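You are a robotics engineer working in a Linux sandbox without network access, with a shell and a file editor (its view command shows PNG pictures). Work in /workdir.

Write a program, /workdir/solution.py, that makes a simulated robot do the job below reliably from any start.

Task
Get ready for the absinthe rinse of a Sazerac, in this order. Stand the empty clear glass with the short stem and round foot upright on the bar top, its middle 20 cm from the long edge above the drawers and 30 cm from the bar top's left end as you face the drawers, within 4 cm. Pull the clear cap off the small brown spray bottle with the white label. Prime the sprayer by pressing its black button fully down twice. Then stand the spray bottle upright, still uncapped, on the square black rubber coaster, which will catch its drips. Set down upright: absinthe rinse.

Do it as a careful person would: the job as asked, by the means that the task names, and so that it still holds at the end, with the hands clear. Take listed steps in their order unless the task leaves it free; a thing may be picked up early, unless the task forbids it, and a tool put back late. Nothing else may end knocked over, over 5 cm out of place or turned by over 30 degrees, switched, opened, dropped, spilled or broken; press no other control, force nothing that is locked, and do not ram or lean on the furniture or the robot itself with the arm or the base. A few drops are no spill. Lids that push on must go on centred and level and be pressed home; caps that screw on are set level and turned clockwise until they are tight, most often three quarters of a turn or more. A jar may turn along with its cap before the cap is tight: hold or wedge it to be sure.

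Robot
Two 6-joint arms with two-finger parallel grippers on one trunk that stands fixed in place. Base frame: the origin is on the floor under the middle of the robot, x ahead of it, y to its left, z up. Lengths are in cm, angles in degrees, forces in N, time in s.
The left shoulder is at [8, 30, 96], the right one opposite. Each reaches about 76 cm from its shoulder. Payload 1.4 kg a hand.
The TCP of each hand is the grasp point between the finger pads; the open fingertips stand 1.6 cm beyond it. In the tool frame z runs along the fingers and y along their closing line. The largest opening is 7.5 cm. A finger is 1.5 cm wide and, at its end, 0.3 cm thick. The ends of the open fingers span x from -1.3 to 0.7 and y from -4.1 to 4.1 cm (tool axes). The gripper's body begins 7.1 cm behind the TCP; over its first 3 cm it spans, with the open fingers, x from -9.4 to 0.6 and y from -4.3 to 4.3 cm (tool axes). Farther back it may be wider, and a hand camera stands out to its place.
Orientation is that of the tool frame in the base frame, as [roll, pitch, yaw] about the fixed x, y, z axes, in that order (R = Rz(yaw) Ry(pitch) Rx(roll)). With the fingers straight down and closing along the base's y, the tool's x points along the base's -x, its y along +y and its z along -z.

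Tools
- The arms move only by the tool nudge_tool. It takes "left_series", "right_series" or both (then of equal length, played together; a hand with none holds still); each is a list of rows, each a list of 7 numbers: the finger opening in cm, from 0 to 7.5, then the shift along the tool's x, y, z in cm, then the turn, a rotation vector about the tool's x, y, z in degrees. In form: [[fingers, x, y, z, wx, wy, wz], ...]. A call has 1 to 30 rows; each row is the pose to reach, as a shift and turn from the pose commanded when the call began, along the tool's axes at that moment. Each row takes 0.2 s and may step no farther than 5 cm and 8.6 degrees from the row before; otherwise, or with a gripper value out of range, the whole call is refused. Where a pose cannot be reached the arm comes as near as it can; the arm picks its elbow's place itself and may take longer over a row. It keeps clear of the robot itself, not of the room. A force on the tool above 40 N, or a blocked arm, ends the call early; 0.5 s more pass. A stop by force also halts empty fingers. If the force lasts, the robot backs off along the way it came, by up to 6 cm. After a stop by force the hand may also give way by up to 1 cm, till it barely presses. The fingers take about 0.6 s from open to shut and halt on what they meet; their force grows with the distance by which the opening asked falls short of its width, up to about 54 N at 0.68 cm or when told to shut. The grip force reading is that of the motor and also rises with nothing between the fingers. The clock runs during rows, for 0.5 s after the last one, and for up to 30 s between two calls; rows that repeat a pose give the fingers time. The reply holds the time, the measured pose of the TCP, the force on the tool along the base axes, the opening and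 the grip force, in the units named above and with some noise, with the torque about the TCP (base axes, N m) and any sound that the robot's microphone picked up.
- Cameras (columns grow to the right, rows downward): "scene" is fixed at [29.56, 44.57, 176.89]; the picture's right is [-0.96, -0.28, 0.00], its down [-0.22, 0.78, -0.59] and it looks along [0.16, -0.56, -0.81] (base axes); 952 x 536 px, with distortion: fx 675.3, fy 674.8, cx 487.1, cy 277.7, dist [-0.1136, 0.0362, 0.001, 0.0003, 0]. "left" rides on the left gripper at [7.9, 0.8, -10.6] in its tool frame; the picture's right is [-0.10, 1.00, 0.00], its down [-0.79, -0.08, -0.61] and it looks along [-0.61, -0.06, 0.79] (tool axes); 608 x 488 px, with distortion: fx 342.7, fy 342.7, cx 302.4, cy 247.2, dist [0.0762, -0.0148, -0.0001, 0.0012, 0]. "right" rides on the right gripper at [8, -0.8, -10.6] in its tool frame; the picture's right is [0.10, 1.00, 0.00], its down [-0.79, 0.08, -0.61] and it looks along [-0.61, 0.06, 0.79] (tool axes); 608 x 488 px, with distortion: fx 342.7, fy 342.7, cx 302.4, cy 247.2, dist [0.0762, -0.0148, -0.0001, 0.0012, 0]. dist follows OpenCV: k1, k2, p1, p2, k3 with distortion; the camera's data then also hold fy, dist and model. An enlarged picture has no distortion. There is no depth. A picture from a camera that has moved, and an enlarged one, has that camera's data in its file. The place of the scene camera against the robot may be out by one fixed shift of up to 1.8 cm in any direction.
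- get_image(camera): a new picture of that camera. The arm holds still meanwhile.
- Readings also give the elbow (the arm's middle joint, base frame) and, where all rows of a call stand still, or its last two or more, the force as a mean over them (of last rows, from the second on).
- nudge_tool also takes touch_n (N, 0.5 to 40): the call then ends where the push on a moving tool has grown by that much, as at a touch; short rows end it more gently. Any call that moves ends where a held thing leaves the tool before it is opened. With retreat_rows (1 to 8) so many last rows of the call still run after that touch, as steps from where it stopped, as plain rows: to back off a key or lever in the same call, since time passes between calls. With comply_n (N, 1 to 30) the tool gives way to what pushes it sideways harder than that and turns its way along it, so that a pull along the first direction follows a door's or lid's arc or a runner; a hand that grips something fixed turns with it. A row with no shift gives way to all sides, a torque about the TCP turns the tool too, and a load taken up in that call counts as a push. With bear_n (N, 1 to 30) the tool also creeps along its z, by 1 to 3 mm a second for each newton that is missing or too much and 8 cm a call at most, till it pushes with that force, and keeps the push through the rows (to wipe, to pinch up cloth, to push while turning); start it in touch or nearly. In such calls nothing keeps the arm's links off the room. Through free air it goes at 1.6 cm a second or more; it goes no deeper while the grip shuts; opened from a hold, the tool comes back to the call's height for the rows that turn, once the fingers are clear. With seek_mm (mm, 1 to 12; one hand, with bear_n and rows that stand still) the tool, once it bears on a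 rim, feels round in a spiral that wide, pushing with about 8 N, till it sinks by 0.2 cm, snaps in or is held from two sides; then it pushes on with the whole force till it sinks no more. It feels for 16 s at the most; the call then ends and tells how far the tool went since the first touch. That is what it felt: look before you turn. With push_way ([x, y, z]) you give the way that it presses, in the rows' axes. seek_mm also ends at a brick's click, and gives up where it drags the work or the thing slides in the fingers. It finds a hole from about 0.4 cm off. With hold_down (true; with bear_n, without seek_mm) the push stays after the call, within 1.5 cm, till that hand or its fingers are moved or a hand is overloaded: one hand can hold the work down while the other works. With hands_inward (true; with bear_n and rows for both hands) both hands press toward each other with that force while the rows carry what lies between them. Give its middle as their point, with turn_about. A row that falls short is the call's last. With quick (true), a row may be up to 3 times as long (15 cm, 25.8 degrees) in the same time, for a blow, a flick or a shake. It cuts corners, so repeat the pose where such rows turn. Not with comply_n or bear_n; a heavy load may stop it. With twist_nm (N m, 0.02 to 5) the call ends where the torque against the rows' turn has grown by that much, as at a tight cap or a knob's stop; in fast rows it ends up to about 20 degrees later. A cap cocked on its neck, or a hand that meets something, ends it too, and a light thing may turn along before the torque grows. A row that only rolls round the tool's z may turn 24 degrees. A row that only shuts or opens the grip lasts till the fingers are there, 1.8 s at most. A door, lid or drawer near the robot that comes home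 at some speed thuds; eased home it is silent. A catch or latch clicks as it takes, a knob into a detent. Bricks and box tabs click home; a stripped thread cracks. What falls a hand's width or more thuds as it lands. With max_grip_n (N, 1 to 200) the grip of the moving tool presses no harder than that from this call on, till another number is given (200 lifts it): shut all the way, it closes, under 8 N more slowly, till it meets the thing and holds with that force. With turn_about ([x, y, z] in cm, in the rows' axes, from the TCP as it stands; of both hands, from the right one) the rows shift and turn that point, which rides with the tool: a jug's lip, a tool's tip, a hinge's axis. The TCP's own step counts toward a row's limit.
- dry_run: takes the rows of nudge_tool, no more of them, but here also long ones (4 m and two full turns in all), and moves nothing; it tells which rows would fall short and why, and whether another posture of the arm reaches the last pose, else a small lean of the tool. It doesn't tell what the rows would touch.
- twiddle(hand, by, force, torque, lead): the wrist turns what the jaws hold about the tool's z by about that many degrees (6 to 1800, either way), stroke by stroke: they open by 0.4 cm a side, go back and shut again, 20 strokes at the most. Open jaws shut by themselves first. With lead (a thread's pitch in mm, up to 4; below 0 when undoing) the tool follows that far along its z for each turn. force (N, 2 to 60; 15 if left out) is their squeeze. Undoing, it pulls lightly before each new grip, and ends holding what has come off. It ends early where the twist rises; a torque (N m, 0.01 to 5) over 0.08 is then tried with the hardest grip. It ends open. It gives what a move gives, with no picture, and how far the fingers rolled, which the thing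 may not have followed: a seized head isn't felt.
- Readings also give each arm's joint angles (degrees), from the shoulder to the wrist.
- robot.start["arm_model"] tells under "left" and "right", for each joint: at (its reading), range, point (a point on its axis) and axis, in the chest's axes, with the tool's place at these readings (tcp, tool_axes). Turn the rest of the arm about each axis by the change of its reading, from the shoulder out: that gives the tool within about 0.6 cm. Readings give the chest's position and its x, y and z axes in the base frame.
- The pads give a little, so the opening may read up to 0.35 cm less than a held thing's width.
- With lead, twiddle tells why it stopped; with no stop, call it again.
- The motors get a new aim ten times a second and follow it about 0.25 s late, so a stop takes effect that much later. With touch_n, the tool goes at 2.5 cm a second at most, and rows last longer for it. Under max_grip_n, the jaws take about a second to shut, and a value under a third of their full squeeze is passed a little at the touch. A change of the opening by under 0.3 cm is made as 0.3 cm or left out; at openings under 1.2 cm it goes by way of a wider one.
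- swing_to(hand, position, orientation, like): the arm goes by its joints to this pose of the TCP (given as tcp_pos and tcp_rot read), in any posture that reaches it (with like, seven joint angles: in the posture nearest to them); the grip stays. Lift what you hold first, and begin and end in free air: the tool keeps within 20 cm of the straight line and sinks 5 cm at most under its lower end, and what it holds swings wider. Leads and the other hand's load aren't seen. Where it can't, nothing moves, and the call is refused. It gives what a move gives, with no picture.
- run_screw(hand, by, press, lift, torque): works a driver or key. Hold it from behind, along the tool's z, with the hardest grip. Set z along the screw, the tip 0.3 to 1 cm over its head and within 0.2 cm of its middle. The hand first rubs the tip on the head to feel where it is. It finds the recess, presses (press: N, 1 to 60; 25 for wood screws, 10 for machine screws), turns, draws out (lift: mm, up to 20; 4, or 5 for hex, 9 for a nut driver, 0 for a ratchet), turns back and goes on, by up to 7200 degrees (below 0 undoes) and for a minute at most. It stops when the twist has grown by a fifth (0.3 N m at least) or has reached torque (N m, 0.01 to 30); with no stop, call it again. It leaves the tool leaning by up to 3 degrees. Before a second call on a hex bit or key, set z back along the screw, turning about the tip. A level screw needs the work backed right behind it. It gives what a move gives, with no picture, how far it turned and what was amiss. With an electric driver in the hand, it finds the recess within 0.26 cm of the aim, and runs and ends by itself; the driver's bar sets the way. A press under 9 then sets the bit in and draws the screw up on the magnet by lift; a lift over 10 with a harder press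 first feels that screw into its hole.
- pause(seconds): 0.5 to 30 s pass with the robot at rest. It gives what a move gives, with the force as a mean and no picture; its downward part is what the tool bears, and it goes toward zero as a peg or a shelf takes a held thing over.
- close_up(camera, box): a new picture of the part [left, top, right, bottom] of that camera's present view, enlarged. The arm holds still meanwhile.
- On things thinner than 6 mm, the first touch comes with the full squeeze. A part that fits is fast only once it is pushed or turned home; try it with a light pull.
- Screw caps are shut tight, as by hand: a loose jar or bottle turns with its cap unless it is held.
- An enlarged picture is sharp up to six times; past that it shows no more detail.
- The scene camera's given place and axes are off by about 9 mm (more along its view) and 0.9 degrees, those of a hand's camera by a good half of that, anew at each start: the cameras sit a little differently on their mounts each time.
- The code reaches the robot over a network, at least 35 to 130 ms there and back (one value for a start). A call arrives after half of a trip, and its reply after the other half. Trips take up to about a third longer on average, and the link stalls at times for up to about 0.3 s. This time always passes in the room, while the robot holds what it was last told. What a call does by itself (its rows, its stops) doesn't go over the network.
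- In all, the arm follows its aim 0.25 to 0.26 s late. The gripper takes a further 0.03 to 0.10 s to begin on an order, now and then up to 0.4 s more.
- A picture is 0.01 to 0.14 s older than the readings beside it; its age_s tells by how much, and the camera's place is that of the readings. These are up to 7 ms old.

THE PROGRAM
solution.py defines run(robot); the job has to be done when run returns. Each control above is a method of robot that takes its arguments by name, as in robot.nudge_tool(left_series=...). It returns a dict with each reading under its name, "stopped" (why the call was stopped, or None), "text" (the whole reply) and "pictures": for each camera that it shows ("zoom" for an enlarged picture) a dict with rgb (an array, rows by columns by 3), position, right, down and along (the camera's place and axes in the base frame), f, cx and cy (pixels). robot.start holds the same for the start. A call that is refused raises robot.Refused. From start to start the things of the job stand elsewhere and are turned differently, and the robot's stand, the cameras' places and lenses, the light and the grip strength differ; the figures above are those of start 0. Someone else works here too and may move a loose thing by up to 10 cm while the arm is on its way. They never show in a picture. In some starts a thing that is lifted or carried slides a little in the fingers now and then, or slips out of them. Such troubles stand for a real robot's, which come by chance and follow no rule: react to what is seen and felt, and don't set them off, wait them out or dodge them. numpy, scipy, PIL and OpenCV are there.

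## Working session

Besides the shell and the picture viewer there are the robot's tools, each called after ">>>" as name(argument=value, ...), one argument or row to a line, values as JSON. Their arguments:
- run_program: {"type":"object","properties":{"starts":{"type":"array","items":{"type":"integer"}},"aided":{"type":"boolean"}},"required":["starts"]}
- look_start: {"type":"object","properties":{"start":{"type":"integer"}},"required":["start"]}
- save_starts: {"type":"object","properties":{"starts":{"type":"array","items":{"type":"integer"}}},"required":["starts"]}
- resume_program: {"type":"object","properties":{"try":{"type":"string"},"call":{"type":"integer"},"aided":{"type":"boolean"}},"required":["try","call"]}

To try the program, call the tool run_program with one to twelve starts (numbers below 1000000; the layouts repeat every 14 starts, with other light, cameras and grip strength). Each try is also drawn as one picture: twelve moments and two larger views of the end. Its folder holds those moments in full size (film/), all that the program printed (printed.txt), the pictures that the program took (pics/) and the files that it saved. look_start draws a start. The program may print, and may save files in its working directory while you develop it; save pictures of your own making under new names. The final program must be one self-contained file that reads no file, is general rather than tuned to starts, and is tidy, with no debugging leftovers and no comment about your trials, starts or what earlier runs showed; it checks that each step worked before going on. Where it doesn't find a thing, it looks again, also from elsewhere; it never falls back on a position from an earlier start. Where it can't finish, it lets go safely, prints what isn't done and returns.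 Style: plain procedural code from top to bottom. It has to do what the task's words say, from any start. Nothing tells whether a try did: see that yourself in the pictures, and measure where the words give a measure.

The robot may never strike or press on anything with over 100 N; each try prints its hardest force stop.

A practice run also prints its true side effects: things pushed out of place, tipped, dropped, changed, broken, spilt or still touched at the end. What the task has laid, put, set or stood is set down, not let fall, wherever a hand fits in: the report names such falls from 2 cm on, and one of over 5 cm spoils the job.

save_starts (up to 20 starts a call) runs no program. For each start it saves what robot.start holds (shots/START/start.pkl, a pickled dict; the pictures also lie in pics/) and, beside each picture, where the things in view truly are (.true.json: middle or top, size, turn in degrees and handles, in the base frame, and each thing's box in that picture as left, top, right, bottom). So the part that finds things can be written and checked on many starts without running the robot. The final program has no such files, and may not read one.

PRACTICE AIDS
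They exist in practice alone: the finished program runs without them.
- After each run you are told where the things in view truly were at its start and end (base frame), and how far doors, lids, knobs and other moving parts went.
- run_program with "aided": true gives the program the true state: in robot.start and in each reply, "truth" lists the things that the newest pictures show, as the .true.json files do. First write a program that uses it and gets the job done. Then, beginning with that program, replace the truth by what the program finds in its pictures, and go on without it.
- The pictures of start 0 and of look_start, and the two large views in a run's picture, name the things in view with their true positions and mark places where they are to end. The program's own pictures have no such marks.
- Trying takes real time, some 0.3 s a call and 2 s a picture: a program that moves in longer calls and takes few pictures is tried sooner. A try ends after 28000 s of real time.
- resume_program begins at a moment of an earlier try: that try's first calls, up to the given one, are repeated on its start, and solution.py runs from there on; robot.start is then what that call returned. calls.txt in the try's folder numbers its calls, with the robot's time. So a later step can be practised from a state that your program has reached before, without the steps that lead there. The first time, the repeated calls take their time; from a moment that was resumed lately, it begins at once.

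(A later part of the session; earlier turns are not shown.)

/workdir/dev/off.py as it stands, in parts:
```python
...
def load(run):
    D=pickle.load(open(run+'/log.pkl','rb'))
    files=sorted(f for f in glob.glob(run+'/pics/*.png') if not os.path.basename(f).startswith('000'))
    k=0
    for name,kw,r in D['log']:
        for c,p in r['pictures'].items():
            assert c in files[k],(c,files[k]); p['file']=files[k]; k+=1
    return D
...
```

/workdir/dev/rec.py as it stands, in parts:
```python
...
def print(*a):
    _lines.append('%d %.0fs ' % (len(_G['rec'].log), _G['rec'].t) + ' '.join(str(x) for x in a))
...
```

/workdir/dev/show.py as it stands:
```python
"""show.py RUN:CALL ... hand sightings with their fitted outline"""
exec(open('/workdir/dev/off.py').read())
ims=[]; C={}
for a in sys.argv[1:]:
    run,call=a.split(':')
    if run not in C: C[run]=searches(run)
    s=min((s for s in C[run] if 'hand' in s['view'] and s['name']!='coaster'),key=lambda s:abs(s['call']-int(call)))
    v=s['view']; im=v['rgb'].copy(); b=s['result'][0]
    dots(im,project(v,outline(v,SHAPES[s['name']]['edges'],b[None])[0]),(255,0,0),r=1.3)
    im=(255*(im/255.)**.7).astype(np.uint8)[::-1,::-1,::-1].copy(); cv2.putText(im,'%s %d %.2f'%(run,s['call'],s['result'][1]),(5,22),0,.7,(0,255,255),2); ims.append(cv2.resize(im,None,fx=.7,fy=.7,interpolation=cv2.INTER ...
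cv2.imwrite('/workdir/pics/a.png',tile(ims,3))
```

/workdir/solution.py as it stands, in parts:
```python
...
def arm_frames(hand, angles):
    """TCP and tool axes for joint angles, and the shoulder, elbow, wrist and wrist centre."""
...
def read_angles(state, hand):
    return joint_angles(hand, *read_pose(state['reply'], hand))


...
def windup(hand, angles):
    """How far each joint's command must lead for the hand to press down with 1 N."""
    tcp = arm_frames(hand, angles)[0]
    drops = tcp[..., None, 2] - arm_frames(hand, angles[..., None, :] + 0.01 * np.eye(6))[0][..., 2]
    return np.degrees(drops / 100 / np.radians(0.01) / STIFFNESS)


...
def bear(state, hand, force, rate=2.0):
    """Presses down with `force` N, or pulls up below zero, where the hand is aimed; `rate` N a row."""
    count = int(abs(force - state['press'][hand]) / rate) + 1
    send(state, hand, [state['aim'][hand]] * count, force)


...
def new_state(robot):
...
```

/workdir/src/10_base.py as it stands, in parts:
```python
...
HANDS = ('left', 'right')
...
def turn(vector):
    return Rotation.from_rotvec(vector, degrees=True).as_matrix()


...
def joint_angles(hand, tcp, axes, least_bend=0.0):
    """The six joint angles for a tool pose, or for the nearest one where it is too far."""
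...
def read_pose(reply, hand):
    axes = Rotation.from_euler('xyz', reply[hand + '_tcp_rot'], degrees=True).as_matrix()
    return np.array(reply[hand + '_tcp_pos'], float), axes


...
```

>>> run_program(
  starts=[75,76,77,78,79,80,81,82,83,84,85,86],
)

```text
start 75: the program ran to its end; ended at 353 s after 228 calls; force stops 0; side effects: none; picture: runs/016_start75/film.png
truly, at the start (base frame, cm): footed glass middle [66.8, -3.3, 98.8], turned 110.0 degrees; bar top top [69.8, -10.0, 93.0], turned -90.0 degrees; absinthe atomiser middle [61.4, 17.1, 98.2], turned 19.0 degrees; rubber coaster middle [41.7, -5.3, 93.2], turned 178.0 degrees; top left bar cupboard drawer middle [57.1, 20.0, 77.7], slid to 0.0 (shut 0.0, open 45.5); right bar cupboard drawer middle [57.1, -40.0, 77.7], slid to 0.0 (shut 0.0, open 45.5)
truly, at the end (base frame, cm): footed glass middle [52.4, 21.5, 98.8], turned 107.0 degrees; bar top top [69.8, -10.0, 93.0], turned -90.0 degrees; absinthe atomiser middle [41.3, -4.8, 98.7], turned -13.0 degrees; atomiser button middle [41.3, -4.8, 104.7], slid to -0.0 (shut 0.0, open 0.4); rubber coaster middle [41.7, -5.3, 93.2], turned 178.0 degrees; atomiser cap middle [49.4, -30.5, 94.1], turned -102.0 degrees
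truly, parts that move: top left bar cupboard drawer slides from 0 (shut) to 455 (open) mm: 0 at the start, 0 to 0 on the way, 0 at the end; right bar cupboard drawer slides from 0 (shut) to 455 (open) mm: 0 at the start, 0 to 0 on the way, 0 at the end; atomiser button slides from 0 (shut) to 4 (open) mm: -0 at the start, -0 to 4 on the way, -0 at the end; second left bar cupboard drawer slides from 0 (shut) to 455 (open) mm: 0 at the start, 0 to 0 on the way, 0 at the end
228 353s Done.

start 76: the program ran to its end; ended at 417 s after 272 calls; force stops 0; side effects: none; picture: runs/016_start76/film.png
truly, at the start (base frame, cm): footed glass middle [73.6, -5.5, 98.8], turned -172.0 degrees; bar top top [84.8, -15.0, 93.0], turned -90.0 degrees; absinthe atomiser middle [57.9, 4.2, 98.2], turned -127.0 degrees; atomiser button middle [57.9, 4.2, 104.3], slid to -0.0 (shut 0.0, open 0.4); rubber coaster middle [57.8, -8.5, 93.2], turned 118.0 degrees; atomiser cap middle [57.9, 4.2, 104.1], turned -127.0 degrees; top left bar cupboard drawer middle [72.1, 15.0, 77.7], slid to 0.0 (shut 0.0, open 45.5); second left bar cupboard drawer middle [72.1, 15.0, 63.4], slid to 0.0 (shut 0.0, open 45.5)
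truly, at the end (base frame, cm): footed glass middle [66.4, 16.1, 98.8], turned -138.0 degrees; bar top top [84.8, -15.0, 93.0], turned -90.0 degrees; absinthe atomiser middle [57.0, -8.3, 98.7], turned -136.0 degrees; atomiser button middle [57.0, -8.3, 104.7], slid to -0.0 (shut 0.0, open 0.4); rubber coaster middle [57.8, -8.5, 93.2], turned 117.0 degrees; atomiser cap middle [62.1, -33.5, 94.1], turned 134.0 degrees
truly, parts that move: atomiser button slides from 0 (shut) to 4 (open) mm: -0 at the start, -0 to 4 on the way, -0 at the end; top left bar cupboard drawer slides from 0 (shut) to 455 (open) mm: 0 at the start, 0 to 0 on the way, 0 at the end; second left bar cupboard drawer slides from 0 (shut) to 455 (open) mm: 0 at the start, 0 to 0 on the way, 0 at the end; right bar cupboard drawer slides from 0 (shut) to 455 (open) mm: 0 at the start, 0 to 0 on the way, 0 at the end
272 417s Done.

start 77: the program ran to its end; ended at 773 s after 505 calls; force stops 0; side effects: atomiser button was pressed out of turn; picture: runs/016_start77/film.png
truly, at the start (base frame, cm): footed glass middle [66.5, -11.0, 98.8], turned 172.0 degrees; bar top top [74.8, -15.0, 93.0], turned -90.0 degrees; absinthe atomiser middle [53.3, -1.0, 98.2], turned 172.0 degrees; atomiser button middle [53.3, -1.0, 104.3], slid to -0.0 (shut 0.0, open 0.4); rubber coaster middle [49.7, -15.9, 93.2], turned -117.0 degrees; atomiser cap middle [53.3, -1.0, 104.1], turned 172.0 degrees; top left bar cupboard drawer middle [62.1, 15.0, 77.7], slid to 0.0 (shut 0.0, open 45.5)
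truly, at the end (base frame, cm): footed glass middle [64.5, 13.9, 98.8], turned 167.0 degrees; bar top top [74.8, -15.0, 93.0], turned -90.0 degrees; absinthe atomiser middle [56.1, 6.8, 98.3], turned -165.0 degrees; atomiser button middle [56.1, 6.8, 104.3], slid to -0.0 (shut 0.0, open 0.4); rubber coaster middle [49.7, -15.9, 93.2], turned -117.0 degrees; atomiser cap middle [44.4, 8.4, 94.1], turned -169.0 degrees
truly, parts that move: atomiser button slides from 0 (shut) to 4 (open) mm: -0 at the start, -0 to 2.3 on the way, -0 at the end; top left bar cupboard drawer slides from 0 (shut) to 455 (open) mm: 0 at the start, 0 to 0 on the way, 0 at the end; right bar cupboard drawer slides from 0 (shut) to 455 (open) mm: 0 at the start, 0 to 0 on the way, 0 at the end
505 773s Not done: stand the glass in its place; press the button twice; stand the bottle on the coaster.

start 78: the program ran to its end; ended at 347 s after 242 calls; force stops 0; side effects: none; picture: runs/016_start78/film.png
truly, at the start (base frame, cm): footed glass middle [63.5, 3.7, 98.8], turned -40.0 degrees; bar top top [69.8, 0.0, 93.0], turned -90.0 degrees; absinthe atomiser middle [68.2, 14.5, 98.2], turned 124.0 degrees; atomiser button middle [68.2, 14.5, 104.3], slid to -0.0 (shut 0.0, open 0.4); rubber coaster middle [44.9, 2.0, 93.2], turned -11.0 degrees; top left bar cupboard drawer middle [57.1, 30.0, 77.7], slid to 0.0 (shut 0.0, open 45.5); atomiser cap middle [68.2, 14.5, 104.1], turned 124.0 degrees; right bar cupboard drawer middle [57.1, -30.0, 77.7], slid to 0.0 (shut 0.0, open 45.5)
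truly, at the end (base frame, cm): footed glass middle [52.9, 31.2, 98.8], turned -24.0 degrees; bar top top [69.8, 0.0, 93.0], turned -90.0 degrees; absinthe atomiser middle [44.3, 2.3, 98.7], turned 99.0 degrees; atomiser button middle [44.3, 2.3, 104.7], slid to -0.0 (shut 0.0, open 0.4); rubber coaster middle [44.9, 2.0, 93.2], turned -11.0 degrees; atomiser cap middle [53.0, -25.0, 94.1], turned 20.0 degrees
truly, parts that move: atomiser button slides from 0 (shut) to 4 (open) mm: -0 at the start, -0 to 4 on the way, -0 at the end; top left bar cupboard drawer slides from 0 (shut) to 455 (open) mm: 0 at the start, 0 to 0 on the way, 0 at the end; right bar cupboard drawer slides from 0 (shut) to 455 (open) mm: 0 at the start, 0 to 0 on the way, 0 at the end; second left bar cupboard drawer slides from 0 (shut) to 455 (open) mm: 0 at the start, 0 to 0 on the way, 0 at the end; gift box lid turns from 0 (shut) to 170 (open) degrees: -0 at the start, -0 to -0 on the way, -0 at the end
242 347s Done.

start 79: the program ran to its end; ended at 361 s after 236 calls; force stops 0; side effects: none; picture: runs/016_start79/film.png
truly, at the start (base frame, cm): footed glass middle [59.3, 14.7, 98.8], turned -143.0 degrees; bar top top [69.8, 10.0, 93.0], turned -90.0 degrees; absinthe atomiser middle [62.4, 33.6, 98.2], turned -66.0 degrees; atomiser button middle [62.4, 33.6, 104.3], slid to -0.0 (shut 0.0, open 0.4); rubber coaster middle [45.9, 1.2, 93.2], turned 39.0 degrees; atomiser cap middle [62.4, 33.6, 104.1], turned -66.0 degrees; top left bar cupboard drawer middle [57.1, 40.0, 77.7], slid to 0.0 (shut 0.0, open 45.5)
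truly, at the end (base frame, cm): footed glass middle [53.0, 40.9, 98.8], turned -114.0 degrees; bar top top [69.8, 10.0, 93.0], turned -90.0 degrees; absinthe atomiser middle [46.0, 0.8, 98.7], turned -117.0 degrees; atomiser button middle [46.0, 0.8, 104.7], slid to -0.0 (shut 0.0, open 0.4); rubber coaster middle [45.9, 1.2, 93.2], turned 39.0 degrees; atomiser cap middle [48.2, 27.1, 94.1], turned -39.0 degrees
truly, parts that move: atomiser button slides from 0 (shut) to 4 (open) mm: -0 at the start, -0 to 4 on the way, -0 at the end; top left bar cupboard drawer slides from 0 (shut) to 455 (open) mm: 0 at the start, 0 to 0 on the way, 0 at the end; right bar cupboard drawer slides from 0 (shut) to 455 (open) mm: 0 at the start, 0 to 0 on the way, 0 at the end
236 361s Done.

start 80: the program ran to its end; ended at 351 s after 227 calls; force stops 0; side effects: none; picture: runs/016_start80/film.png
truly, at the start (base frame, cm): footed glass middle [68.7, -2.6, 98.8], turned 84.0 degrees; bar top top [74.8, -15.0, 93.0], turned -90.0 degrees; absinthe atomiser middle [58.4, -4.1, 98.2], turned 133.0 degrees; atomiser button middle [58.4, -4.1, 104.3], slid to -0.0 (shut 0.0, open 0.4); rubber coaster middle [48.8, -6.8, 93.2], turned -124.0 degrees; top left bar cupboard drawer middle [62.1, 15.0, 77.7], slid to 0.0 (shut 0.0, open 45.5); atomiser cap middle [58.4, -4.1, 104.1], turned 133.0 degrees
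truly, at the end (base frame, cm): footed glass middle [57.0, 16.3, 98.8], turned 95.0 degrees; bar top top [74.8, -15.0, 93.0], turned -90.0 degrees; absinthe atomiser middle [48.2, -6.3, 98.7], turned 94.0 degrees; atomiser button middle [48.2, -6.3, 104.7], slid to -0.0 (shut 0.0, open 0.4); rubber coaster middle [48.8, -6.8, 93.2], turned -123.0 degrees; atomiser cap middle [53.2, -31.6, 94.1], turned 4.0 degrees
truly, parts that move: atomiser button slides from 0 (shut) to 4 (open) mm: -0 at the start, -0 to 4 on the way, -0 at the end; top left bar cupboard drawer slides from 0 (shut) to 455 (open) mm: 0 at the start, 0 to 0 on the way, 0 at the end; right bar cupboard drawer slides from 0 (shut) to 455 (open) mm: 0 at the start, 0 to 0 on the way, 0 at the end
227 350s Done.

start 81: the program ran to its end; ended at 367 s after 229 calls; force stops 0; side effects: none; picture: runs/016_start81/film.png
truly, at the start (base frame, cm): footed glass middle [75.7, -24.1, 98.8], turned -179.0 degrees; bar top top [74.8, -25.0, 93.0], turned -90.0 degrees; absinthe atomiser middle [58.7, -0.6, 98.2], turned -141.0 degrees; atomiser button middle [58.7, -0.6, 104.3], slid to -0.0 (shut 0.0, open 0.4); rubber coaster middle [64.6, -15.4, 93.2], turned -14.0 degrees; atomiser cap middle [58.7, -0.6, 104.1], turned -141.0 degrees
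truly, at the end (base frame, cm): footed glass middle [57.4, 6.8, 98.8], turned -138.0 degrees; bar top top [74.8, -25.0, 93.0], turned -90.0 degrees; absinthe atomiser middle [64.4, -15.3, 98.7], turned -137.0 degrees; atomiser button middle [64.4, -15.3, 104.7], slid to -0.0 (shut 0.0, open 0.4); rubber coaster middle [64.6, -15.4, 93.2], turned -14.0 degrees; atomiser cap middle [46.8, -13.6, 94.1], turned 174.0 degrees
truly, parts that move: atomiser button slides from 0 (shut) to 4 (open) mm: -0 at the start, -0 to 4 on the way, -0 at the end; top left bar cupboard drawer slides from 0 (shut) to 455 (open) mm: 0 at the start, 0 to 0 on the way, 0 at the end; right bar cupboard drawer slides from 0 (shut) to 455 (open) mm: 0 at the start, 0 to 0 on the way, 0 at the end
229 367s Done.

start 82: the program ran to its end; ended at 362 s after 238 calls; force stops 0; side effects: none; picture: runs/016_start82/film.png
truly, at the start (base frame, cm): footed glass middle [71.9, -13.9, 98.8], turned 35.0 degrees; bar top top [74.8, -25.0, 93.0], turned -90.0 degrees; absinthe atomiser middle [53.1, -2.1, 98.2], turned 126.0 degrees; atomiser button middle [53.1, -2.1, 104.3], slid to -0.0 (shut 0.0, open 0.4); rubber coaster middle [53.9, -11.3, 93.2], turned 101.0 degrees; atomiser cap middle [53.1, -2.1, 104.1], turned 126.0 degrees
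truly, at the end (base frame, cm): footed glass middle [57.5, 6.1, 98.8], turned 66.0 degrees; bar top top [74.8, -25.0, 93.0], turned -90.0 degrees; absinthe atomiser middle [53.2, -11.6, 98.7], turned 116.0 degrees; atomiser button middle [53.2, -11.6, 104.7], slid to -0.0 (shut 0.0, open 0.4); rubber coaster middle [53.9, -11.3, 93.2], turned 101.0 degrees; atomiser cap middle [53.9, 26.3, 94.1], turned -138.0 degrees
truly, parts that move: atomiser button slides from 0 (shut) to 4 (open) mm: -0 at the start, -0 to 4 on the way, -0 at the end; top left bar cupboard drawer slides from 0 (shut) to 455 (open) mm: 0 at the start, 0 to 0 on the way, 0 at the end; right bar cupboard drawer slides from 0 (shut) to 455 (open) mm: 0 at the start, 0 to 0 on the way, 0 at the end; second left bar cupboard drawer slides from 0 (shut) to 455 (open) mm: 0 at the start, 0 to 0 on the way, 0 at the end
238 362s Done.

start 83: the program ran to its end; ended at 351 s after 240 calls; force stops 0; side effects: none; picture: runs/016_start83/film.png
truly, at the start (base frame, cm): footed glass middle [68.4, -3.8, 98.8], turned -118.0 degrees; bar top top [69.8, 0.0, 93.0], turned -90.0 degrees; absinthe atomiser middle [63.4, 20.9, 98.2], turned 125.0 degrees; atomiser button middle [63.4, 20.9, 104.3], slid to -0.0 (shut 0.0, open 0.4); rubber coaster middle [46.5, 3.1, 93.2], turned -88.0 degrees; atomiser cap middle [63.4, 20.9, 104.1], turned 125.0 degrees; top left bar cupboard drawer middle [57.1, 30.0, 77.7], slid to 0.0 (shut 0.0, open 45.5)
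truly, at the end (base frame, cm): footed glass middle [51.8, 31.2, 98.8], turned -60.0 degrees; bar top top [69.8, 0.0, 93.0], turned -90.0 degrees; absinthe atomiser middle [45.8, 2.9, 98.7], turned 97.0 degrees; atomiser button middle [45.8, 2.9, 104.7], slid to -0.0 (shut 0.0, open 0.4); rubber coaster middle [46.5, 3.1, 93.2], turned -88.0 degrees; atomiser cap middle [41.9, 37.3, 94.1], turned 149.0 degrees
truly, parts that move: atomiser button slides from 0 (shut) to 4 (open) mm: -0 at the start, -0 to 4 on the way, -0 at the end; top left bar cupboard drawer slides from 0 (shut) to 455 (open) mm: 0 at the start, 0 to 0 on the way, 0 at the end; right bar cupboard drawer slides from 0 (shut) to 455 (open) mm: 0 at the start, 0 to 0 on the way, 0 at the end; gift box lid turns from 0 (shut) to 170 (open) degrees: -0 at the start, -0 to -0 on the way, -0 at the end
240 351s Done.

start 84: the program ran to its end; ended at 352 s after 227 calls; force stops 0; side effects: none; picture: runs/016_start84/film.png
truly, at the start (base frame, cm): footed glass middle [66.8, -8.4, 98.8], turned 116.0 degrees; bar top top [74.8, -10.0, 93.0], turned -90.0 degrees; absinthe atomiser middle [47.6, 6.7, 98.2], turned -47.0 degrees; atomiser button middle [47.6, 6.7, 104.3], slid to -0.0 (shut 0.0, open 0.4); rubber coaster middle [43.5, -9.6, 93.2], turned 52.0 degrees; atomiser cap middle [47.6, 6.7, 104.1], turned -47.0 degrees; top left bar cupboard drawer middle [62.1, 20.0, 77.7], slid to 0.0 (shut 0.0, open 45.5)
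truly, at the end (base frame, cm): footed glass middle [56.9, 21.5, 98.8], turned 158.0 degrees; bar top top [74.8, -10.0, 93.0], turned -90.0 degrees; absinthe atomiser middle [43.3, -9.2, 98.7], turned -85.0 degrees; atomiser button middle [43.3, -9.2, 104.7], slid to -0.0 (shut 0.0, open 0.4); rubber coaster middle [43.5, -9.6, 93.2], turned 52.0 degrees; atomiser cap middle [44.7, 19.4, 94.1], turned 46.0 degrees
truly, parts that move: atomiser button slides from 0 (shut) to 4 (open) mm: -0 at the start, -0 to 4 on the way, -0 at the end; top left bar cupboard drawer slides from 0 (shut) to 455 (open) mm: 0 at the start, 0 to 0 on the way, 0 at the end; right bar cupboard drawer slides from 0 (shut) to 455 (open) mm: 0 at the start, 0 to 0 on the way, 0 at the end
227 352s Done.

start 85: the program ran to its end; ended at 352 s after 238 calls; force stops 0; side effects: none; picture: runs/016_start85/film.png
truly, at the start (base frame, cm): footed glass middle [61.6, 0.0, 98.8], turned -18.0 degrees; bar top top [74.8, -5.0, 93.0], turned -90.0 degrees; absinthe atomiser middle [53.9, 18.3, 98.2], turned -97.0 degrees; atomiser button middle [53.9, 18.3, 104.3], slid to -0.0 (shut 0.0, open 0.4); rubber coaster middle [44.9, 0.1, 93.2], turned 14.0 degrees; atomiser cap middle [53.9, 18.3, 104.1], turned -97.0 degrees; top left bar cupboard drawer middle [62.1, 25.0, 77.7], slid to 0.0 (shut 0.0, open 45.5)
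truly, at the end (base frame, cm): footed glass middle [57.1, 25.8, 98.8], turned -74.0 degrees; bar top top [74.8, -5.0, 93.0], turned -90.0 degrees; absinthe atomiser middle [44.7, 0.1, 98.7], turned -124.0 degrees; atomiser button middle [44.7, 0.1, 104.7], slid to -0.0 (shut 0.0, open 0.4); rubber coaster middle [44.9, 0.1, 93.2], turned 14.0 degrees; atomiser cap middle [47.2, 32.3, 94.1], turned -69.0 degrees
truly, parts that move: atomiser button slides from 0 (shut) to 4 (open) mm: -0 at the start, -0 to 4 on the way, -0 at the end; top left bar cupboard drawer slides from 0 (shut) to 455 (open) mm: 0 at the start, 0 to 0 on the way, 0 at the end; right bar cupboard drawer slides from 0 (shut) to 455 (open) mm: 0 at the start, 0 to 0 on the way, 0 at the end
238 352s Done.

start 86: the program ran to its end; ended at 404 s after 254 calls; force stops 0; side effects: none; picture: runs/016_start86/film.png
truly, at the start (base frame, cm): footed glass middle [74.0, 4.7, 98.8], turned -138.0 degrees; bar top top [69.8, 0.0, 93.0], turned -90.0 degrees; absinthe atomiser middle [62.0, 22.1, 98.2], turned -119.0 degrees; atomiser button middle [62.0, 22.1, 104.3], slid to -0.0 (shut 0.0, open 0.4); rubber coaster middle [51.0, 3.9, 93.2], turned -31.0 degrees; atomiser cap middle [62.0, 22.1, 104.1], turned -119.0 degrees; top left bar cupboard drawer middle [57.1, 30.0, 77.7], slid to 0.0 (shut 0.0, open 45.5)
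truly, at the end (base frame, cm): footed glass middle [52.8, 30.8, 98.8], turned -84.0 degrees; bar top top [69.8, 0.0, 93.0], turned -90.0 degrees; absinthe atomiser middle [50.8, 3.7, 98.7], turned -164.0 degrees; atomiser button middle [50.8, 3.7, 104.7], slid to -0.0 (shut 0.0, open 0.4); rubber coaster middle [51.0, 3.9, 93.2], turned -31.0 degrees; atomiser cap middle [43.7, -9.4, 94.1], turned 159.0 degrees
truly, parts that move: atomiser button slides from 0 (shut) to 4 (open) mm: -0 at the start, -0 to 4 on the way, -0 at the end; top left bar cupboard drawer slides from 0 (shut) to 455 (open) mm: 0 at the start, 0 to 0 on the way, 0 at the end; right bar cupboard drawer slides from 0 (shut) to 455 (open) mm: 0 at the start, 0 to 0 on the way, 0 at the end
254 404s Done.
```

```bash
cd /workdir; grep -E "anew|Giving|Not done|stopped|near |out of reach| carry |calibrate|find_corner|heard|come_opposite [lr]" runs/016_start77/log.txt | cut -c1-150 | head -60; for r in runs/016_start*; do [ $r = runs/016_start77 ] || { echo "== $r"; grep -E "anew|Giving|Not done|near |out of reach" $r/log.txt | cut -c1-130 | head -6; }; done
```

```text
26 36s   calibrate 7 0.11 [ 0.3   0.48 -0.36  0.14  1.95 -0.46 -1.06]
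26 36s   find_corner (array([37.44, 46.  , 93.  ]), np.float64(-0.3), np.float64(63.20168014618684))
30 36s carry glass right t65 [ 66.46 -11.28] y27 -> [57.28 15.9 ] y21
88 134s come_opposite left t50 y311
110 161s    !! {'heard': 'pop'} 
121 183s come_opposite left t78 y311
139 210s    !! {'heard': 'click'} 
140 212s    !! {'stopped': 'stopped in row 6 (left hand): the arm was blocked; the commanded pose is now the measured one'} 
140 212s Beginning the step anew: the left arm stopped: stopped in row 6 (left hand): the arm was blocked; the commanded pose is now the measured one.
173 268s Beginning the step anew: the bottle is not between the fingers.
200 310s Beginning the step anew: the bottle is not between the fingers.
227 352s Beginning the step anew: the bottle is not between the fingers.
254 394s Beginning the step anew: the bottle is not between the fingers.
260 407s carry bottle right t67 [56.36  2.36] y32 -> [46.15 -0.99] y35
281 436s Beginning the step anew: the bottle is not between the fingers.
287 448s carry bottle right t67 [56.22  2.97] y33 -> [46.15 -0.99] y35
308 477s Beginning the step anew: the bottle is not between the fingers.
314 489s carry bottle right t67 [56.31  3.48] y33 -> [46.15 -0.99] y35
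335 518s Beginning the step anew: the bottle is not between the fingers.
341 530s carry bottle right t67 [56.28  3.99] y34 -> [46.15 -0.99] y35
362 559s Beginning the step anew: the bottle is not between the fingers.
368 571s carry bottle right t67 [55.98  4.56] y54 -> [44.15 -0.98] y57
389 600s Beginning the step anew: the bottle is not between the fingers.
395 612s carry bottle right t67 [56.08  5.1 ] y65 -> [42.15 -0.97] y68
428 653s Beginning the step anew: the bottle is not between the fingers.
434 665s carry bottle right t67 [56.02  5.91] y75 -> [42.14 -2.97] y76
455 695s Beginning the step anew: the bottle is not between the fingers.
473 724s    !! {'left hand out of reach, approached as far as the arm can': 'row 3 (row 3: joint 4 at its end (1 is at the shoulder); short by 2.2 cm 
473 724s Beginning the step anew: the left arm stopped: left hand out of reach, approached as far as the arm can.
505 773s Giving up: the glass is nowhere to be seen as it should stand.
505 773s Not done: stand the glass in its place; press the button twice; stand the bottle on the coaster.
== runs/016_start75
== runs/016_start76
== runs/016_start78
== runs/016_start79
== runs/016_start80
== runs/016_start81
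== runs/016_start82
== runs/016_start83
== runs/016_start84
== runs/016_start85
== runs/016_start86
35 57s Beginning the step anew: something has been moved.
217 348s Beginning the step anew: the right arm stopped: stopped in row 5 (right hand): the held thing left the tool; the commande
```

View /workdir/runs/016_start77/film.png

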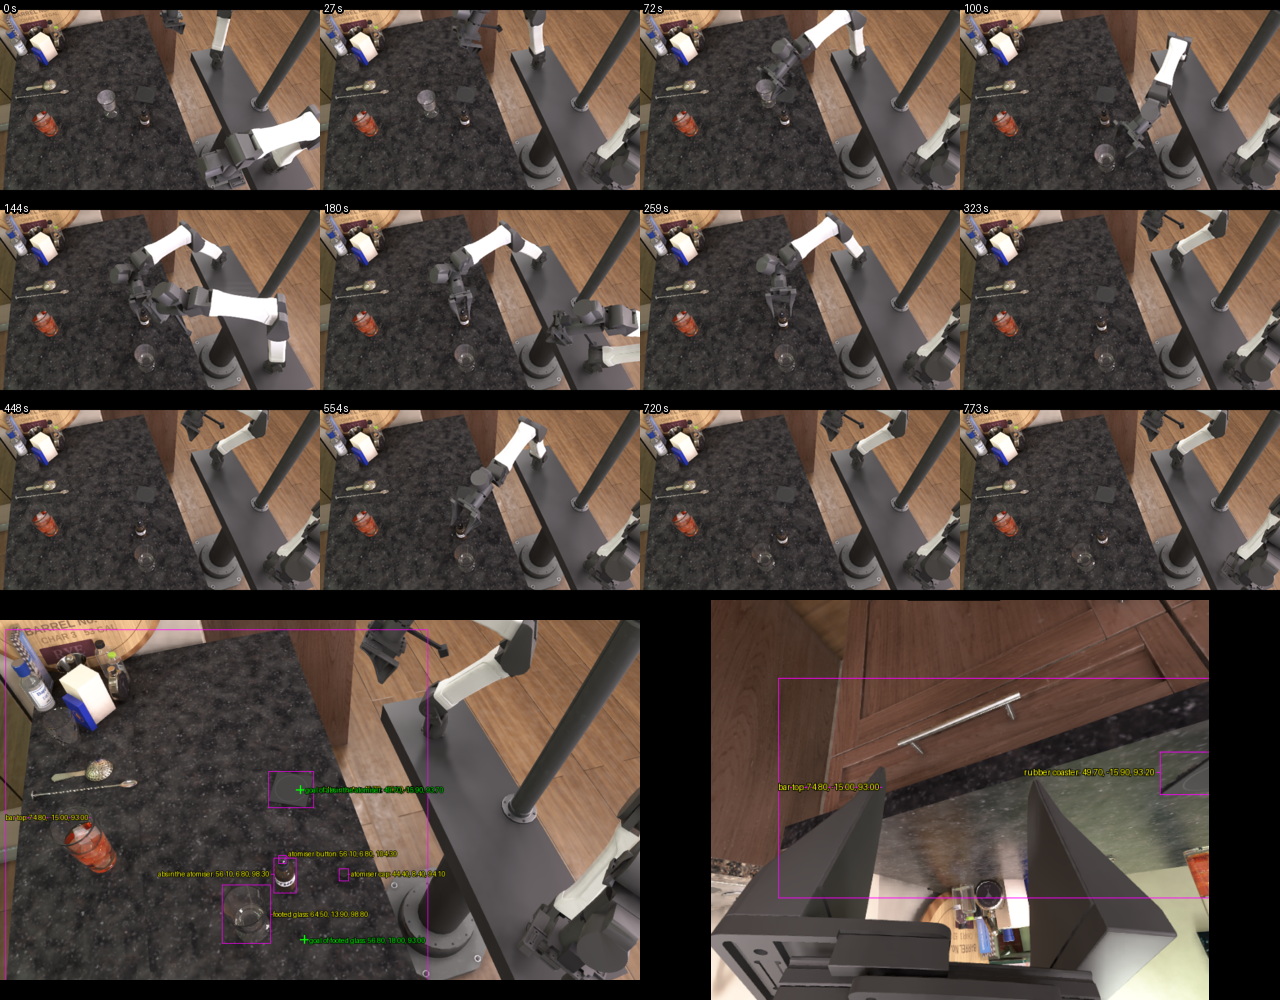

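```bash
cd /workdir; grep -v "come_down $\|come_opposite $" runs/016_start77/log.txt | awk '($1>=76 && $1<=100) || ($1>=121 && $1<=176)' | grep -v "search_coaster\|search scene" | cut -c1-150
```

```text
77 121s   search right bottle [53.1 -0.4 92.9] d [-0.41  0.92 -0.09] s 1.09 tool [4.03 0.52 9.13]
78 124s   move r err [ 0.08 -0.02 -0.23] at [53.2 -3.  99.  91.2 67.1] F [6.1, 0.4, 1.4] w 6.5
83 127s   search right bottle [53.3 -0.7 93.2] d [ 0.18 -0.3   0.27] s 1.03 tool [ 4.32 -0.06  4.48]
84 129s   move r err [ 0.03 -0.08  0.09] at [53.3 -1.2 99.6 91.  67. ] F [-7.5, -1.9, -2.2] w 6.5
85 130s   go_in r err [0.06 0.08 0.04] at [53.3 -1.  99.5 91.3 67. ] F [-2.4, -0.4, -0.3] w 6.5
86 130s   search right bottle [53.1 -0.7 93.1] d [-0.15 -0.   -0.12] s 1.09 tool [5.82 0.24 2.82]
87 132s   set_grip 0 r err [ 0.1   0.14 -0.09] at [53.4 -1.  99.4 91.5 67. ] F [-5.0, -1.1, 0.4] w 3.72
88 134s   bear 6.0 r err [ 0.1   0.13 -0.34] at [53.4 -1.  99.1 91.4 66.8] F [-7.2, -0.9, 3.9] w 3.72
88 134s come_opposite left t50 y311
93 144s   search left bottle [54.2 -1.6 92.8] d [ 0.78 -0.35 -0.21] s 0.57 tool [ 6.56  0.45 12.4 ]
94 147s   move l err [0.08 0.07 0.07] at [ 52.8   0.2 104.7 -49.   50.2] F [-7.6, 4.2, -4.5] w 3.0
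96 148s   search left bottle [53.7 -1.6 93. ] d [-0.47 -0.01  0.21] s 0.62 tool [ 7.69 -0.5   8.99]
97 149s   move l err [ 0.34  0.02 -0.21] at [ 52.6   0.1 104.6 -48.2  49.8] F [7.4, -3.7, 3.1] w 3.0
121 183s come_opposite left t78 y311
126 193s   search left bottle [53.9 -1.6 93. ] d [ 0.5  -0.4  -0.03] s 0.59 tool [ 5.54  0.21 12.77]
127 198s   move l err [-0.03 -0.03 -0.05] at [ 52.6  -0.1 106.8 -49.1  77.9] F [-1.7, -0.4, 2.8] w 0.0
128 198s   search left sprayer [54.4 -1.2 93.2] d [0.5  0.43 0.18] s 0.47 tool [12.94  0.8   4.81]
129 200s   move l err [-0.06 -0.07 -0.13] at [ 53.1   0.3 106.9 -48.9  77.9] F [-5.0, 2.0, -1.5] w 0.0
131 200s   search left sprayer [54.4 -1.2 93.2] d [-0.05 -0.04  0.03] s 0.52 tool [13.09 -0.08  4.89]
132 202s   move l err [-0.    0.03  0.07] at [ 54.7  -1.5 107.1 -48.7  78. ] F [-4.1, 3.6, -2.3] w 0.0
132 202s   go_in l err [-0.    0.03  0.07] at [ 54.7  -1.5 107.1 -48.7  78. ] F [-4.1, 3.6, -2.3] w 0.0
133 204s   bear 2.0 l err [-0.18  0.17 -1.37] at [ 54.5  -1.4 105.7 -48.6  75.5] F [-0.5, 0.0, 0.6] w 0.0
134 204s   bear 4.0 l err [-0.19  0.19 -1.5 ] at [ 54.5  -1.3 105.6 -48.6  75.2] F [0.4, 1.2, 4.1] w 0.0
135 206s   bear 6.0 l err [-0.23  0.16 -1.6 ] at [ 54.4  -1.4 105.5 -48.6  75.1] F [-2.7, 1.5, 4.0] w 0.0
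136 206s   bear 8.0 l err [-0.23  0.12 -1.7 ] at [ 54.4  -1.4 105.4 -48.5  74.9] F [-3.6, 2.3, 5.3] w 0.0
137 208s   bear 10.0 l err [-0.2   0.18 -1.84] at [ 54.5  -1.3 105.2 -48.4  74.7] F [0.4, 0.4, 9.5] w 0.0
138 208s   bear 12.0 l err [-0.29  0.14 -2.15] at [ 54.4  -1.4 104.9 -48.5  74.2] F [0.7, -0.6, 10.0] w 0.0
139 210s    !! {'heard': 'click'} 
139 210s   bear 14.0 l err [-0.3   0.14 -2.32] at [ 54.4  -1.4 104.8 -48.4  73.9] F [-1.7, 1.0, 11.4] w 0.0
140 212s    !! {'stopped': 'stopped in row 6 (left hand): the arm was blocked; the commanded pose is now the measured one'} 
140 212s Beginning the step anew: the left arm stopped: stopped in row 6 (left hand): the arm was blocked; the commanded pose is now the measured one.
142 214s   set_grip 1.5 l err [-0.04  0.03  0.03] at [ 54.6  -1.5 105.5 -48.6  76.3] F [-3.4, 1.4, -0.5] w 1.5
143 219s   move l err [-0.34  0.18 -1.54] at [ 50.4   3.2 103.7 -48.7  46.1] F [-4.5, 0.7, -2.0] w 1.5
146 226s   bear 3.0 r err [ 0.28  0.15 -0.02] at [53.6 -1.  99.5 91.8 67.4] F [-2.2, 0.4, -2.8] w 3.71
148 229s   set_grip 6.4 r err [0.33 0.26 1.8 ] at [ 53.9  -0.7 101.2  92.5  69.9] F [6.8, 2.6, 0.4] w 6.41
149 232s   move r err [0.26 0.21 2.41] at [ 53.7  -6.4 102.5  92.6  70.6] F [-3.2, 0.6, -3.8] w 6.41
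151 239s look 
152 239s come_down right bottle t67 y81
160 252s   search right bottle [54.1  0.3 92.9] d [-0.38  0.89 -0.12] s 1.05 tool [7.88 1.47 9.3 ]
161 256s   move r err [0.24 0.28 3.58] at [ 54.   -2.  102.7  82.8  71.9] F [-0.4, -1.0, 2.1] w 6.41
166 259s   search right bottle [54.2 -0.1 93. ] d [ 0.1  -0.38  0.12] s 1.07 tool [7.27 0.46 4.55]
167 262s   move r err [0.42 0.36 3.07] at [ 54.6  -0.1 102.3  82.6  71.6] F [-6.3, -1.6, -0.3] w 6.41
171 265s   go_in r err [0.2  0.33 2.18] at [ 54.4  -0.1 101.5  82.5  70.1] F [-8.8, -1.1, -1.2] w 6.41
172 265s   search right bottle [54.2 -0.1 93. ] d [-0.01 -0.09  0.03] s 1.09 tool [7.92 0.57 2.82]
173 268s   set_grip 0 r err [-0.04  0.58  2.29] at [ 54.1   0.1 101.6  82.9  70.4] F [-3.6, -0.7, 0.5] w 2.08
173 268s Beginning the step anew: the bottle is not between the fingers.
175 270s   set_grip 6.4 r err [0.16 0.19 2.6 ] at [ 54.3   0.3 104.1  83.6  74.2] F [4.2, 1.6, 1.1] w 6.43
176 274s   move r err [0.41 0.39 2.82] at [ 53.7  -5.5 102.7  82.8  71.8] F [5.8, 0.8, 1.7] w 6.43
```

```bash
cd /workdir; cat > dev/leads.py <<'E'
"""leads.py runs/X...: the largest gaps between command and arm, per run"""
exec(open('/workdir/dev/off.py').read())
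for run in sys.argv[1:]:
    D=pickle.load(open(run+'/log.pkl','rb')); cmd={h:read_pose(D['start'],h) for h in HANDS}; rows_=[]
    for i,(n,kw,r) in enumerate(D['log']):
        for h in HANDS:
            if n!='nudge_tool' or h+'_series' not in kw: continue
            rows=np.array(kw[h+'_series']); o,A=cmd[h]; T=o+rows[-1,1:4]@A.T; F=A@turn(rows[-1,4:]); p,R=read_pose(r,h)
            dq=joint_angles(h,T,F)-joint_angles(h,p,R)
            rows_.append((np.linalg.norm(T-p),np.degrees(Rotation.from_matrix(R.T@F).magnitude()),i+1,h,dq,r['stopped'],r[h+'_contact_force'],len(rows)))
            cmd[h]=(T,F)
            if r['stopped']: cmd={g:read_pose(r,g) for g in HANDS}
    b=max((x for x in rows_ if not x[5] or 'block' in x[5]),key=lambda x:x[0]); print(run[-11:],'%.1f cm %.1f deg call %d %s'%b[:4],b[4].round(1),b[6],b[7],'BLOCKED' if b[5] else '')
E
python dev/leads.py runs/016_* runs/015_start6[2789] runs/014_start6[01]; python - <<'E'
import pickle
D=pickle.load(open('/workdir/runs/016_start77/log.pkl','rb'))
for i in (138,139,472):
    n,kw,r=D['log'][i]; print(i+1,{k:v for k,v in r.items() if k in('time_s','stopped','left_tcp_pos','left_contact_force','right_tcp_pos','right_contact_force','left_moment') or 'reach' in k}, [[round(x,1) for x in row] for row in next(iter(kw.values()))][-2:])
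E
```

```text
016_start75 10.9 cm 20.4 deg call 143 left [-0.2  6.   3.4 10.1  6.7  0.2] [-0.6, 3.9, 14.4] 2 
016_start76 17.7 cm 29.2 deg call 181 left [-0.5  8.   5.  16.5  2.2  1. ] [-5.2, 6.1, 15.1] 2 
016_start77 23.0 cm 43.8 deg call 140 left [-0.1  8.8  6.  29.   1.7  0.4] [-8.6, 5.0, 1.5] 6 BLOCKED
016_start78 11.1 cm 26.4 deg call 191 right [ 0.1  4.9  5.1 15.3 -6.   0.5] [1.6, 0.0, 17.3] 6 
016_start79 11.1 cm 26.5 deg call 187 left [-0.   4.5  5.6 15.4  7.2  0.1] [-0.4, -1.7, 17.2] 7 
016_start80 12.0 cm 21.4 deg call 143 left [-0.2  6.1  4.5  9.6  6.8 -0.2] [-3.2, 3.2, 13.6] 2 
016_start81 15.0 cm 31.0 deg call 171 right [ 0.1  7.2  5.4 18.  -4.3  0.2] [2.1, 1.7, 18.7] 6 
016_start82 10.5 cm 19.1 deg call 145 right [ 0.3  6.   3.5  8.9 -6.9 -0.6] [-4.0, -2.6, 13.6] 2 
016_start83 10.3 cm 25.6 deg call 197 left [ 0.1  4.3  5.1 15.2  7.5  0.2] [1.6, -2.8, 17.7] 7 
016_start84 12.1 cm 27.4 deg call 174 left [-0.1  6.4  5.2 14.8  7.7  0. ] [1.5, -1.6, 19.7] 7 
016_start85 11.1 cm 26.6 deg call 183 left [-0.   5.1  5.4 14.9  6.9 -0.3] [1.6, -1.6, 19.3] 7 
016_start86 14.2 cm 29.1 deg call 184 right [ 0.1  6.8  5.  16.8 -4.1  0.3] [-0.5, -0.3, 17.9] 6 
015_start62 21.1 cm 35.6 deg call 199 left [-0.2  9.5  6.6 19.3  2.8 -0.2] [-3.1, 4.2, 18.5] 2 
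015_start67 11.4 cm 21.6 deg call 203 right [ 0.2  5.9  3.8 10.7 -6.8  0.1] [3.6, 1.0, 16.8] 2 
015_start68 9.5 cm 22.8 deg call 167 left [-0.1  4.8  4.9  9.1 13.  -0.1] [2.2, 0.8, 18.7] 7 
015_start69 10.5 cm 26.3 deg call 193 left [ 0.   4.3  5.5 14.9  7.9 -0.3] [1.5, -1.5, 17.9] 7 
014_start60 13.4 cm 31.0 deg call 171 left [ 0.   5.7  5.8 18.6  5.2 -0.6] [3.6, -1.9, 19.4] 7 
014_start61 10.3 cm 19.2 deg call 152 left [-0.1  5.4  3.4  9.4  6.3 -0. ] [3.1, 0.1, 15.9] 2 
139 {'stopped': None, 'time_s': 209.5, 'left_tcp_pos': [54.4, -1.2, 104.71], 'left_contact_force': [-1.7, 1.0, 11.4], 'left_moment': [0.0, -0.03, -0.01], 'right_tcp_pos': [53.56, -0.38, 99.43], 'right_contact_force': [-2.3, -1.8, 4.9]} [[0.0, 1.1, -0.0, 0.1, 0.1, 1.9, -0.7], [0.0, 2.1, -0.1, 0.2, 0.2, 3.7, -1.3]]
140 {'stopped': 'stopped in row 6 (left hand): the arm was blocked; the commanded pose is now the measured one', 'time_s': 211.8, 'left_tcp_pos': [54.68, -1.33, 105.47], 'left_contact_force': [-8.6, 5.0, 1.5], 'left_moment': [-0.1, -0.06, -0.04], 'right_tcp_pos': [53.64, -0.43, 99.61], 'right_contact_force': [1.5, -1.7, 0.3]} [[0.0, 7.7, -0.4, 0.2, 0.6, 13.8, -4.8], [0.0, 9.1, -0.5, 0.1, 0.7, 16.5, -5.7]]
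473 {'stopped': None, 'time_s': 724.4, 'left_tcp_pos': [21.49, 39.21, 109.67], 'left_contact_force': [-0.5, -2.9, -3.5], 'left_moment': [-0.01, 0.0, 0.03], 'left hand out of reach, approached as far as the arm can': 'row 3 (row 3: joint 4 at its end (1 is at the shoulder); short by 2.2 cm and 0.0 degrees)', 'right_tcp_pos': [19.62, -38.14, 103.83], 'right_contact_force': [1.1, -0.2, 1.0]} [[7.5, -18.8, 0.3, 3.3, -1.0, 1.7, 0.7], [7.5, -19.8, 0.3, 4.0, -1.1, 1.7, 0.7]]
```

```bash
cd /workdir; python dev/show.py 016_start77:126 016_start77:128 016_start77:131 016_start77:96 016_start76:190 016_start81:165; grep -h "sprayer" runs/01[456]_*/log.txt | awk '{for(i=1;i<=NF;i++) if($i=="s") printf "%s ", $(i+1)}' | tr ' ' '\n' | sort -n | tr '\n' ' '
```

```text
0.43 0.47 0.52 0.53 0.57 0.58 0.58 0.59 0.60 0.60 0.63 0.64 0.64 0.65 0.66 0.66 0.66 0.68 0.68 0.69 0.70 0.71 0.71 0.71 0.71 0.71 0.71 0.72 0.73 0.76 0.77 0.83 
```

View /workdir/pics/a.png

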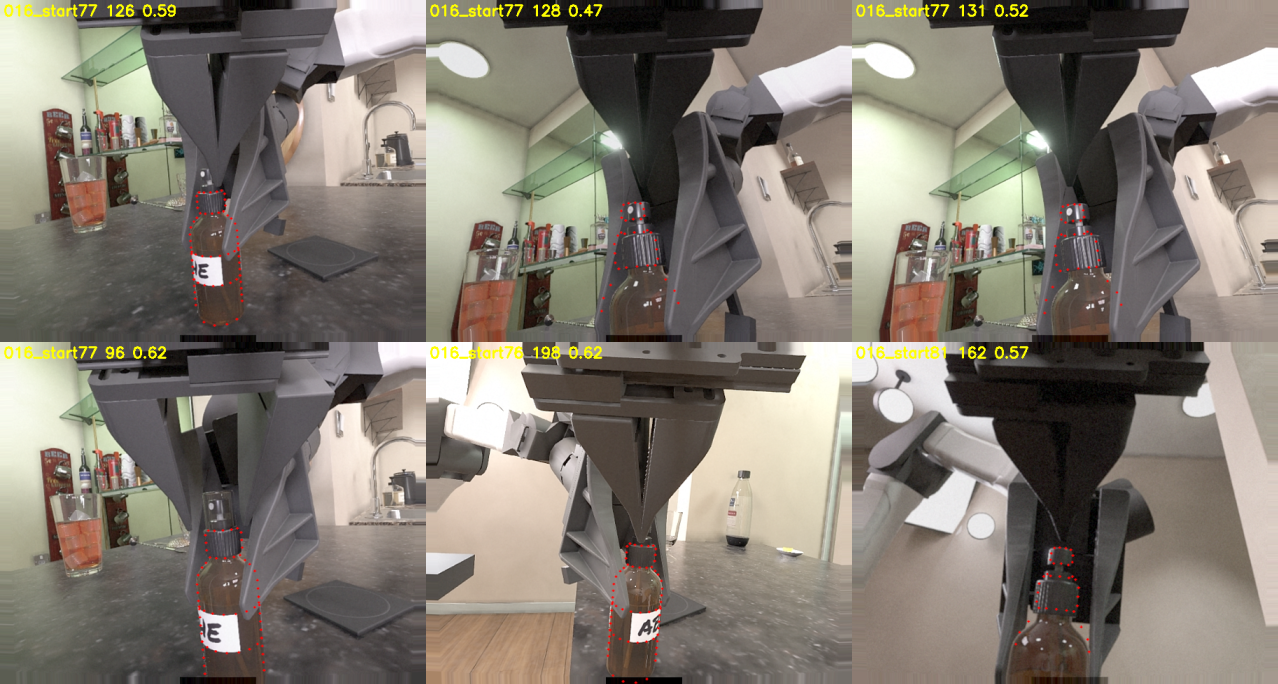

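```bash
cd /workdir; cat > dev/mkexp.py <<'E'
"""mkexp.py RUN CALL BODYFILE: solution.py = src + an experiment that resumes at this call (state rebuilt from the log)"""
exec(open('/workdir/dev/off.py').read())
run,call,bodyf=sys.argv[1],int(sys.argv[2]),sys.argv[3]
D=pickle.load(open(f'/workdir/runs/{run}/log.pkl','rb')); S=pickle.load(open(f'/workdir/runs/{run}/state.pkl','rb'))
cmd={h:read_pose(D['start'],h) for h in HANDS}; grip={h:7.5 for h in HANDS}
for n,kw,r in D['log'][:call]:
    for h in HANDS:
        if n=='nudge_tool' and h+'_series' in kw:
            rows=np.array(kw[h+'_series']); o,A=cmd[h]; cmd[h]=(o+rows[-1,1:4]@A.T,A@turn(rows[-1,4:])); grip[h]=float(rows[-1,0])
            if r['stopped']: cmd={g:read_pose(r,g) for g in HANDS}
keep={k:S[k] for k in ('sag','offsets','scene_error','mount','mount_error','corner','bar_yaw','goal','scene_stated')}; keep.update(command=cmd,grip=grip)
src=''.join(open(f).read() for f in sorted(glob.glob('/workdir/src/*.py')))
open('/workdir/solution.py','w').write(src+'\nimport pickle\nKEEP=pickle.loads(%r)\nnp.set_printoptions(suppress=True,precision=1,linewidth=200)\n'%pickle.dumps(keep)+open(bodyf).read())
E
cat > dev/e1.py <<'E'
def run(robot):
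    S=new_state(robot); S.update(KEEP); h='left'
    S['lead'][h]=joint_angles(h,*S['command'][h])-S['aim'][h]; aim=S['aim'][h].copy()
    def tell(f):
        r=S['reply']; p,R=read_pose(r,h); T,F=last[0]
        print(f,'z %.2f'%p[2],'gap %.1f %.1f'%(np.linalg.norm(T-p),np.degrees(Rotation.from_matrix(R.T@F).magnitude())),joint_angles(h,T,F)-read_angles(S,h),r['left_contact_force'],r.get('heard',''))
    last=[None]
    for f in (6,10,12,13,14,15,16,18,20,21,22,23,24,26):
        last[0]=arm_frames(h,aim+S['lead'][h]+f*windup(h,aim))[:2]
        try: bear(S,h,f,1.5)
        except InterruptedError as e: print(f,e); break
        tell(f)
        if f in (6,12,14,16,18,20,22): robot.get_image(camera=h)
E
cp solution.py dev/v4_solution.py; python dev/mkexp.py 016_start77 132 dev/e1.py
```

```text
(no output)
```

>>> resume_program(
  try="016_start77",
  call=132,
)

```text
start 77: the program ran to its end; ended at 215 s after 19 calls; force stops 0; side effects: atomiser button was pressed out of turn; atomiser is still touched; atomiser button is still touched; picture: runs/017_start77/film.png
truly, at the start (base frame, cm): footed glass middle [66.5, -11.0, 98.8], turned 172.0 degrees; bar top top [74.8, -15.0, 93.0], turned -90.0 degrees; absinthe atomiser middle [53.3, -1.0, 98.2], turned 172.0 degrees; atomiser button middle [53.3, -1.0, 104.3], slid to -0.0 (shut 0.0, open 0.4); rubber coaster middle [49.7, -15.9, 93.2], turned -117.0 degrees; atomiser cap middle [53.3, -1.0, 104.1], turned 172.0 degrees; top left bar cupboard drawer middle [62.1, 15.0, 77.7], slid to 0.0 (shut 0.0, open 45.5)
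truly, at the end (base frame, cm): footed glass middle [56.9, 16.3, 98.8], turned 167.0 degrees; bar top top [74.8, -15.0, 93.0], turned -90.0 degrees; absinthe atomiser middle [53.6, -1.1, 98.3], turned 172.0 degrees; atomiser button middle [53.7, -1.1, 104.3], slid to -0.0 (shut 0.0, open 0.4); rubber coaster middle [49.7, -15.9, 93.2], turned -117.0 degrees; atomiser cap middle [44.4, 8.4, 94.1], turned -169.0 degrees; ice cube middle [93.1, -8.8, 103.5], turned -52.0 degrees; mixing glass middle [93.1, -8.7, 100.5], turned -90.0 degrees; ice cube middle [94.0, -10.7, 101.9], turned -63.0 degrees
truly, parts that move: atomiser button slides from 0 (shut) to 4 (open) mm: -0 at the start, -0 to 4 on the way, -0 at the end; top left bar cupboard drawer slides from 0 (shut) to 455 (open) mm: 0 at the start, 0 to 0 on the way, 0 at the end; right bar cupboard drawer slides from 0 (shut) to 455 (open) mm: 0 at the start, 0 to 0 on the way, 0 at the end; second left bar cupboard drawer slides from 0 (shut) to 455 (open) mm: 0 at the start, 0 to 0 on the way, 0 at the end
6 z 105.44 gap 5.3 9.2 [-0.1  2.3  1.3  5.6  0.4  0.1] [-0.3, -0.4, 5.6] 
10 z 105.20 gap 9.5 16.4 [-0.   3.7  2.9  9.9  0.6  0. ] [-0.6, 0.5, 7.8] 
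12 z 104.93 gap 11.3 19.9 [-0.1  4.4  3.5 12.   0.8  0.1] [0.5, -1.3, 11.1] 
13 z 104.81 gap 12.3 21.6 [-0.   4.7  3.8 13.1  0.8  0.1] [0.6, 0.2, 11.0] click
14 z 104.67 gap 13.2 23.4 [-0.   5.   4.1 14.3  0.9  0. ] [-2.6, 1.9, 11.0] 
15 z 104.62 gap 14.2 25.2 [ 0.   5.4  4.4 15.5  0.8  0.2] [-2.2, -0.8, 12.3] 
16 z 104.55 gap 15.2 27.1 [ 0.   5.6  5.  16.6  0.9  0.3] [1.3, -1.1, 14.5] 
18 z 104.31 gap 17.0 30.7 [ 0.   6.3  5.5 19.   0.9  0.3] [0.9, 0.2, 17.3] 
20 z 104.03 gap 18.7 34.2 [-0.1  7.   5.9 21.4  1.3  0.3] [1.6, -1.2, 18.3] 
21 z 103.94 gap 19.6 36.0 [ 0.1  7.4  6.2 22.5  1.1  0.4] [-0.7, 0.5, 17.7] 
22 z 103.63 gap 20.3 37.7 [-0.2  7.5  6.4 23.9  1.4  0.4] [-1.2, -0.2, 17.1] 
23 the left arm stopped: stopped in row 1 (left hand): the arm was blocked; the commanded pose is now the measured one
```

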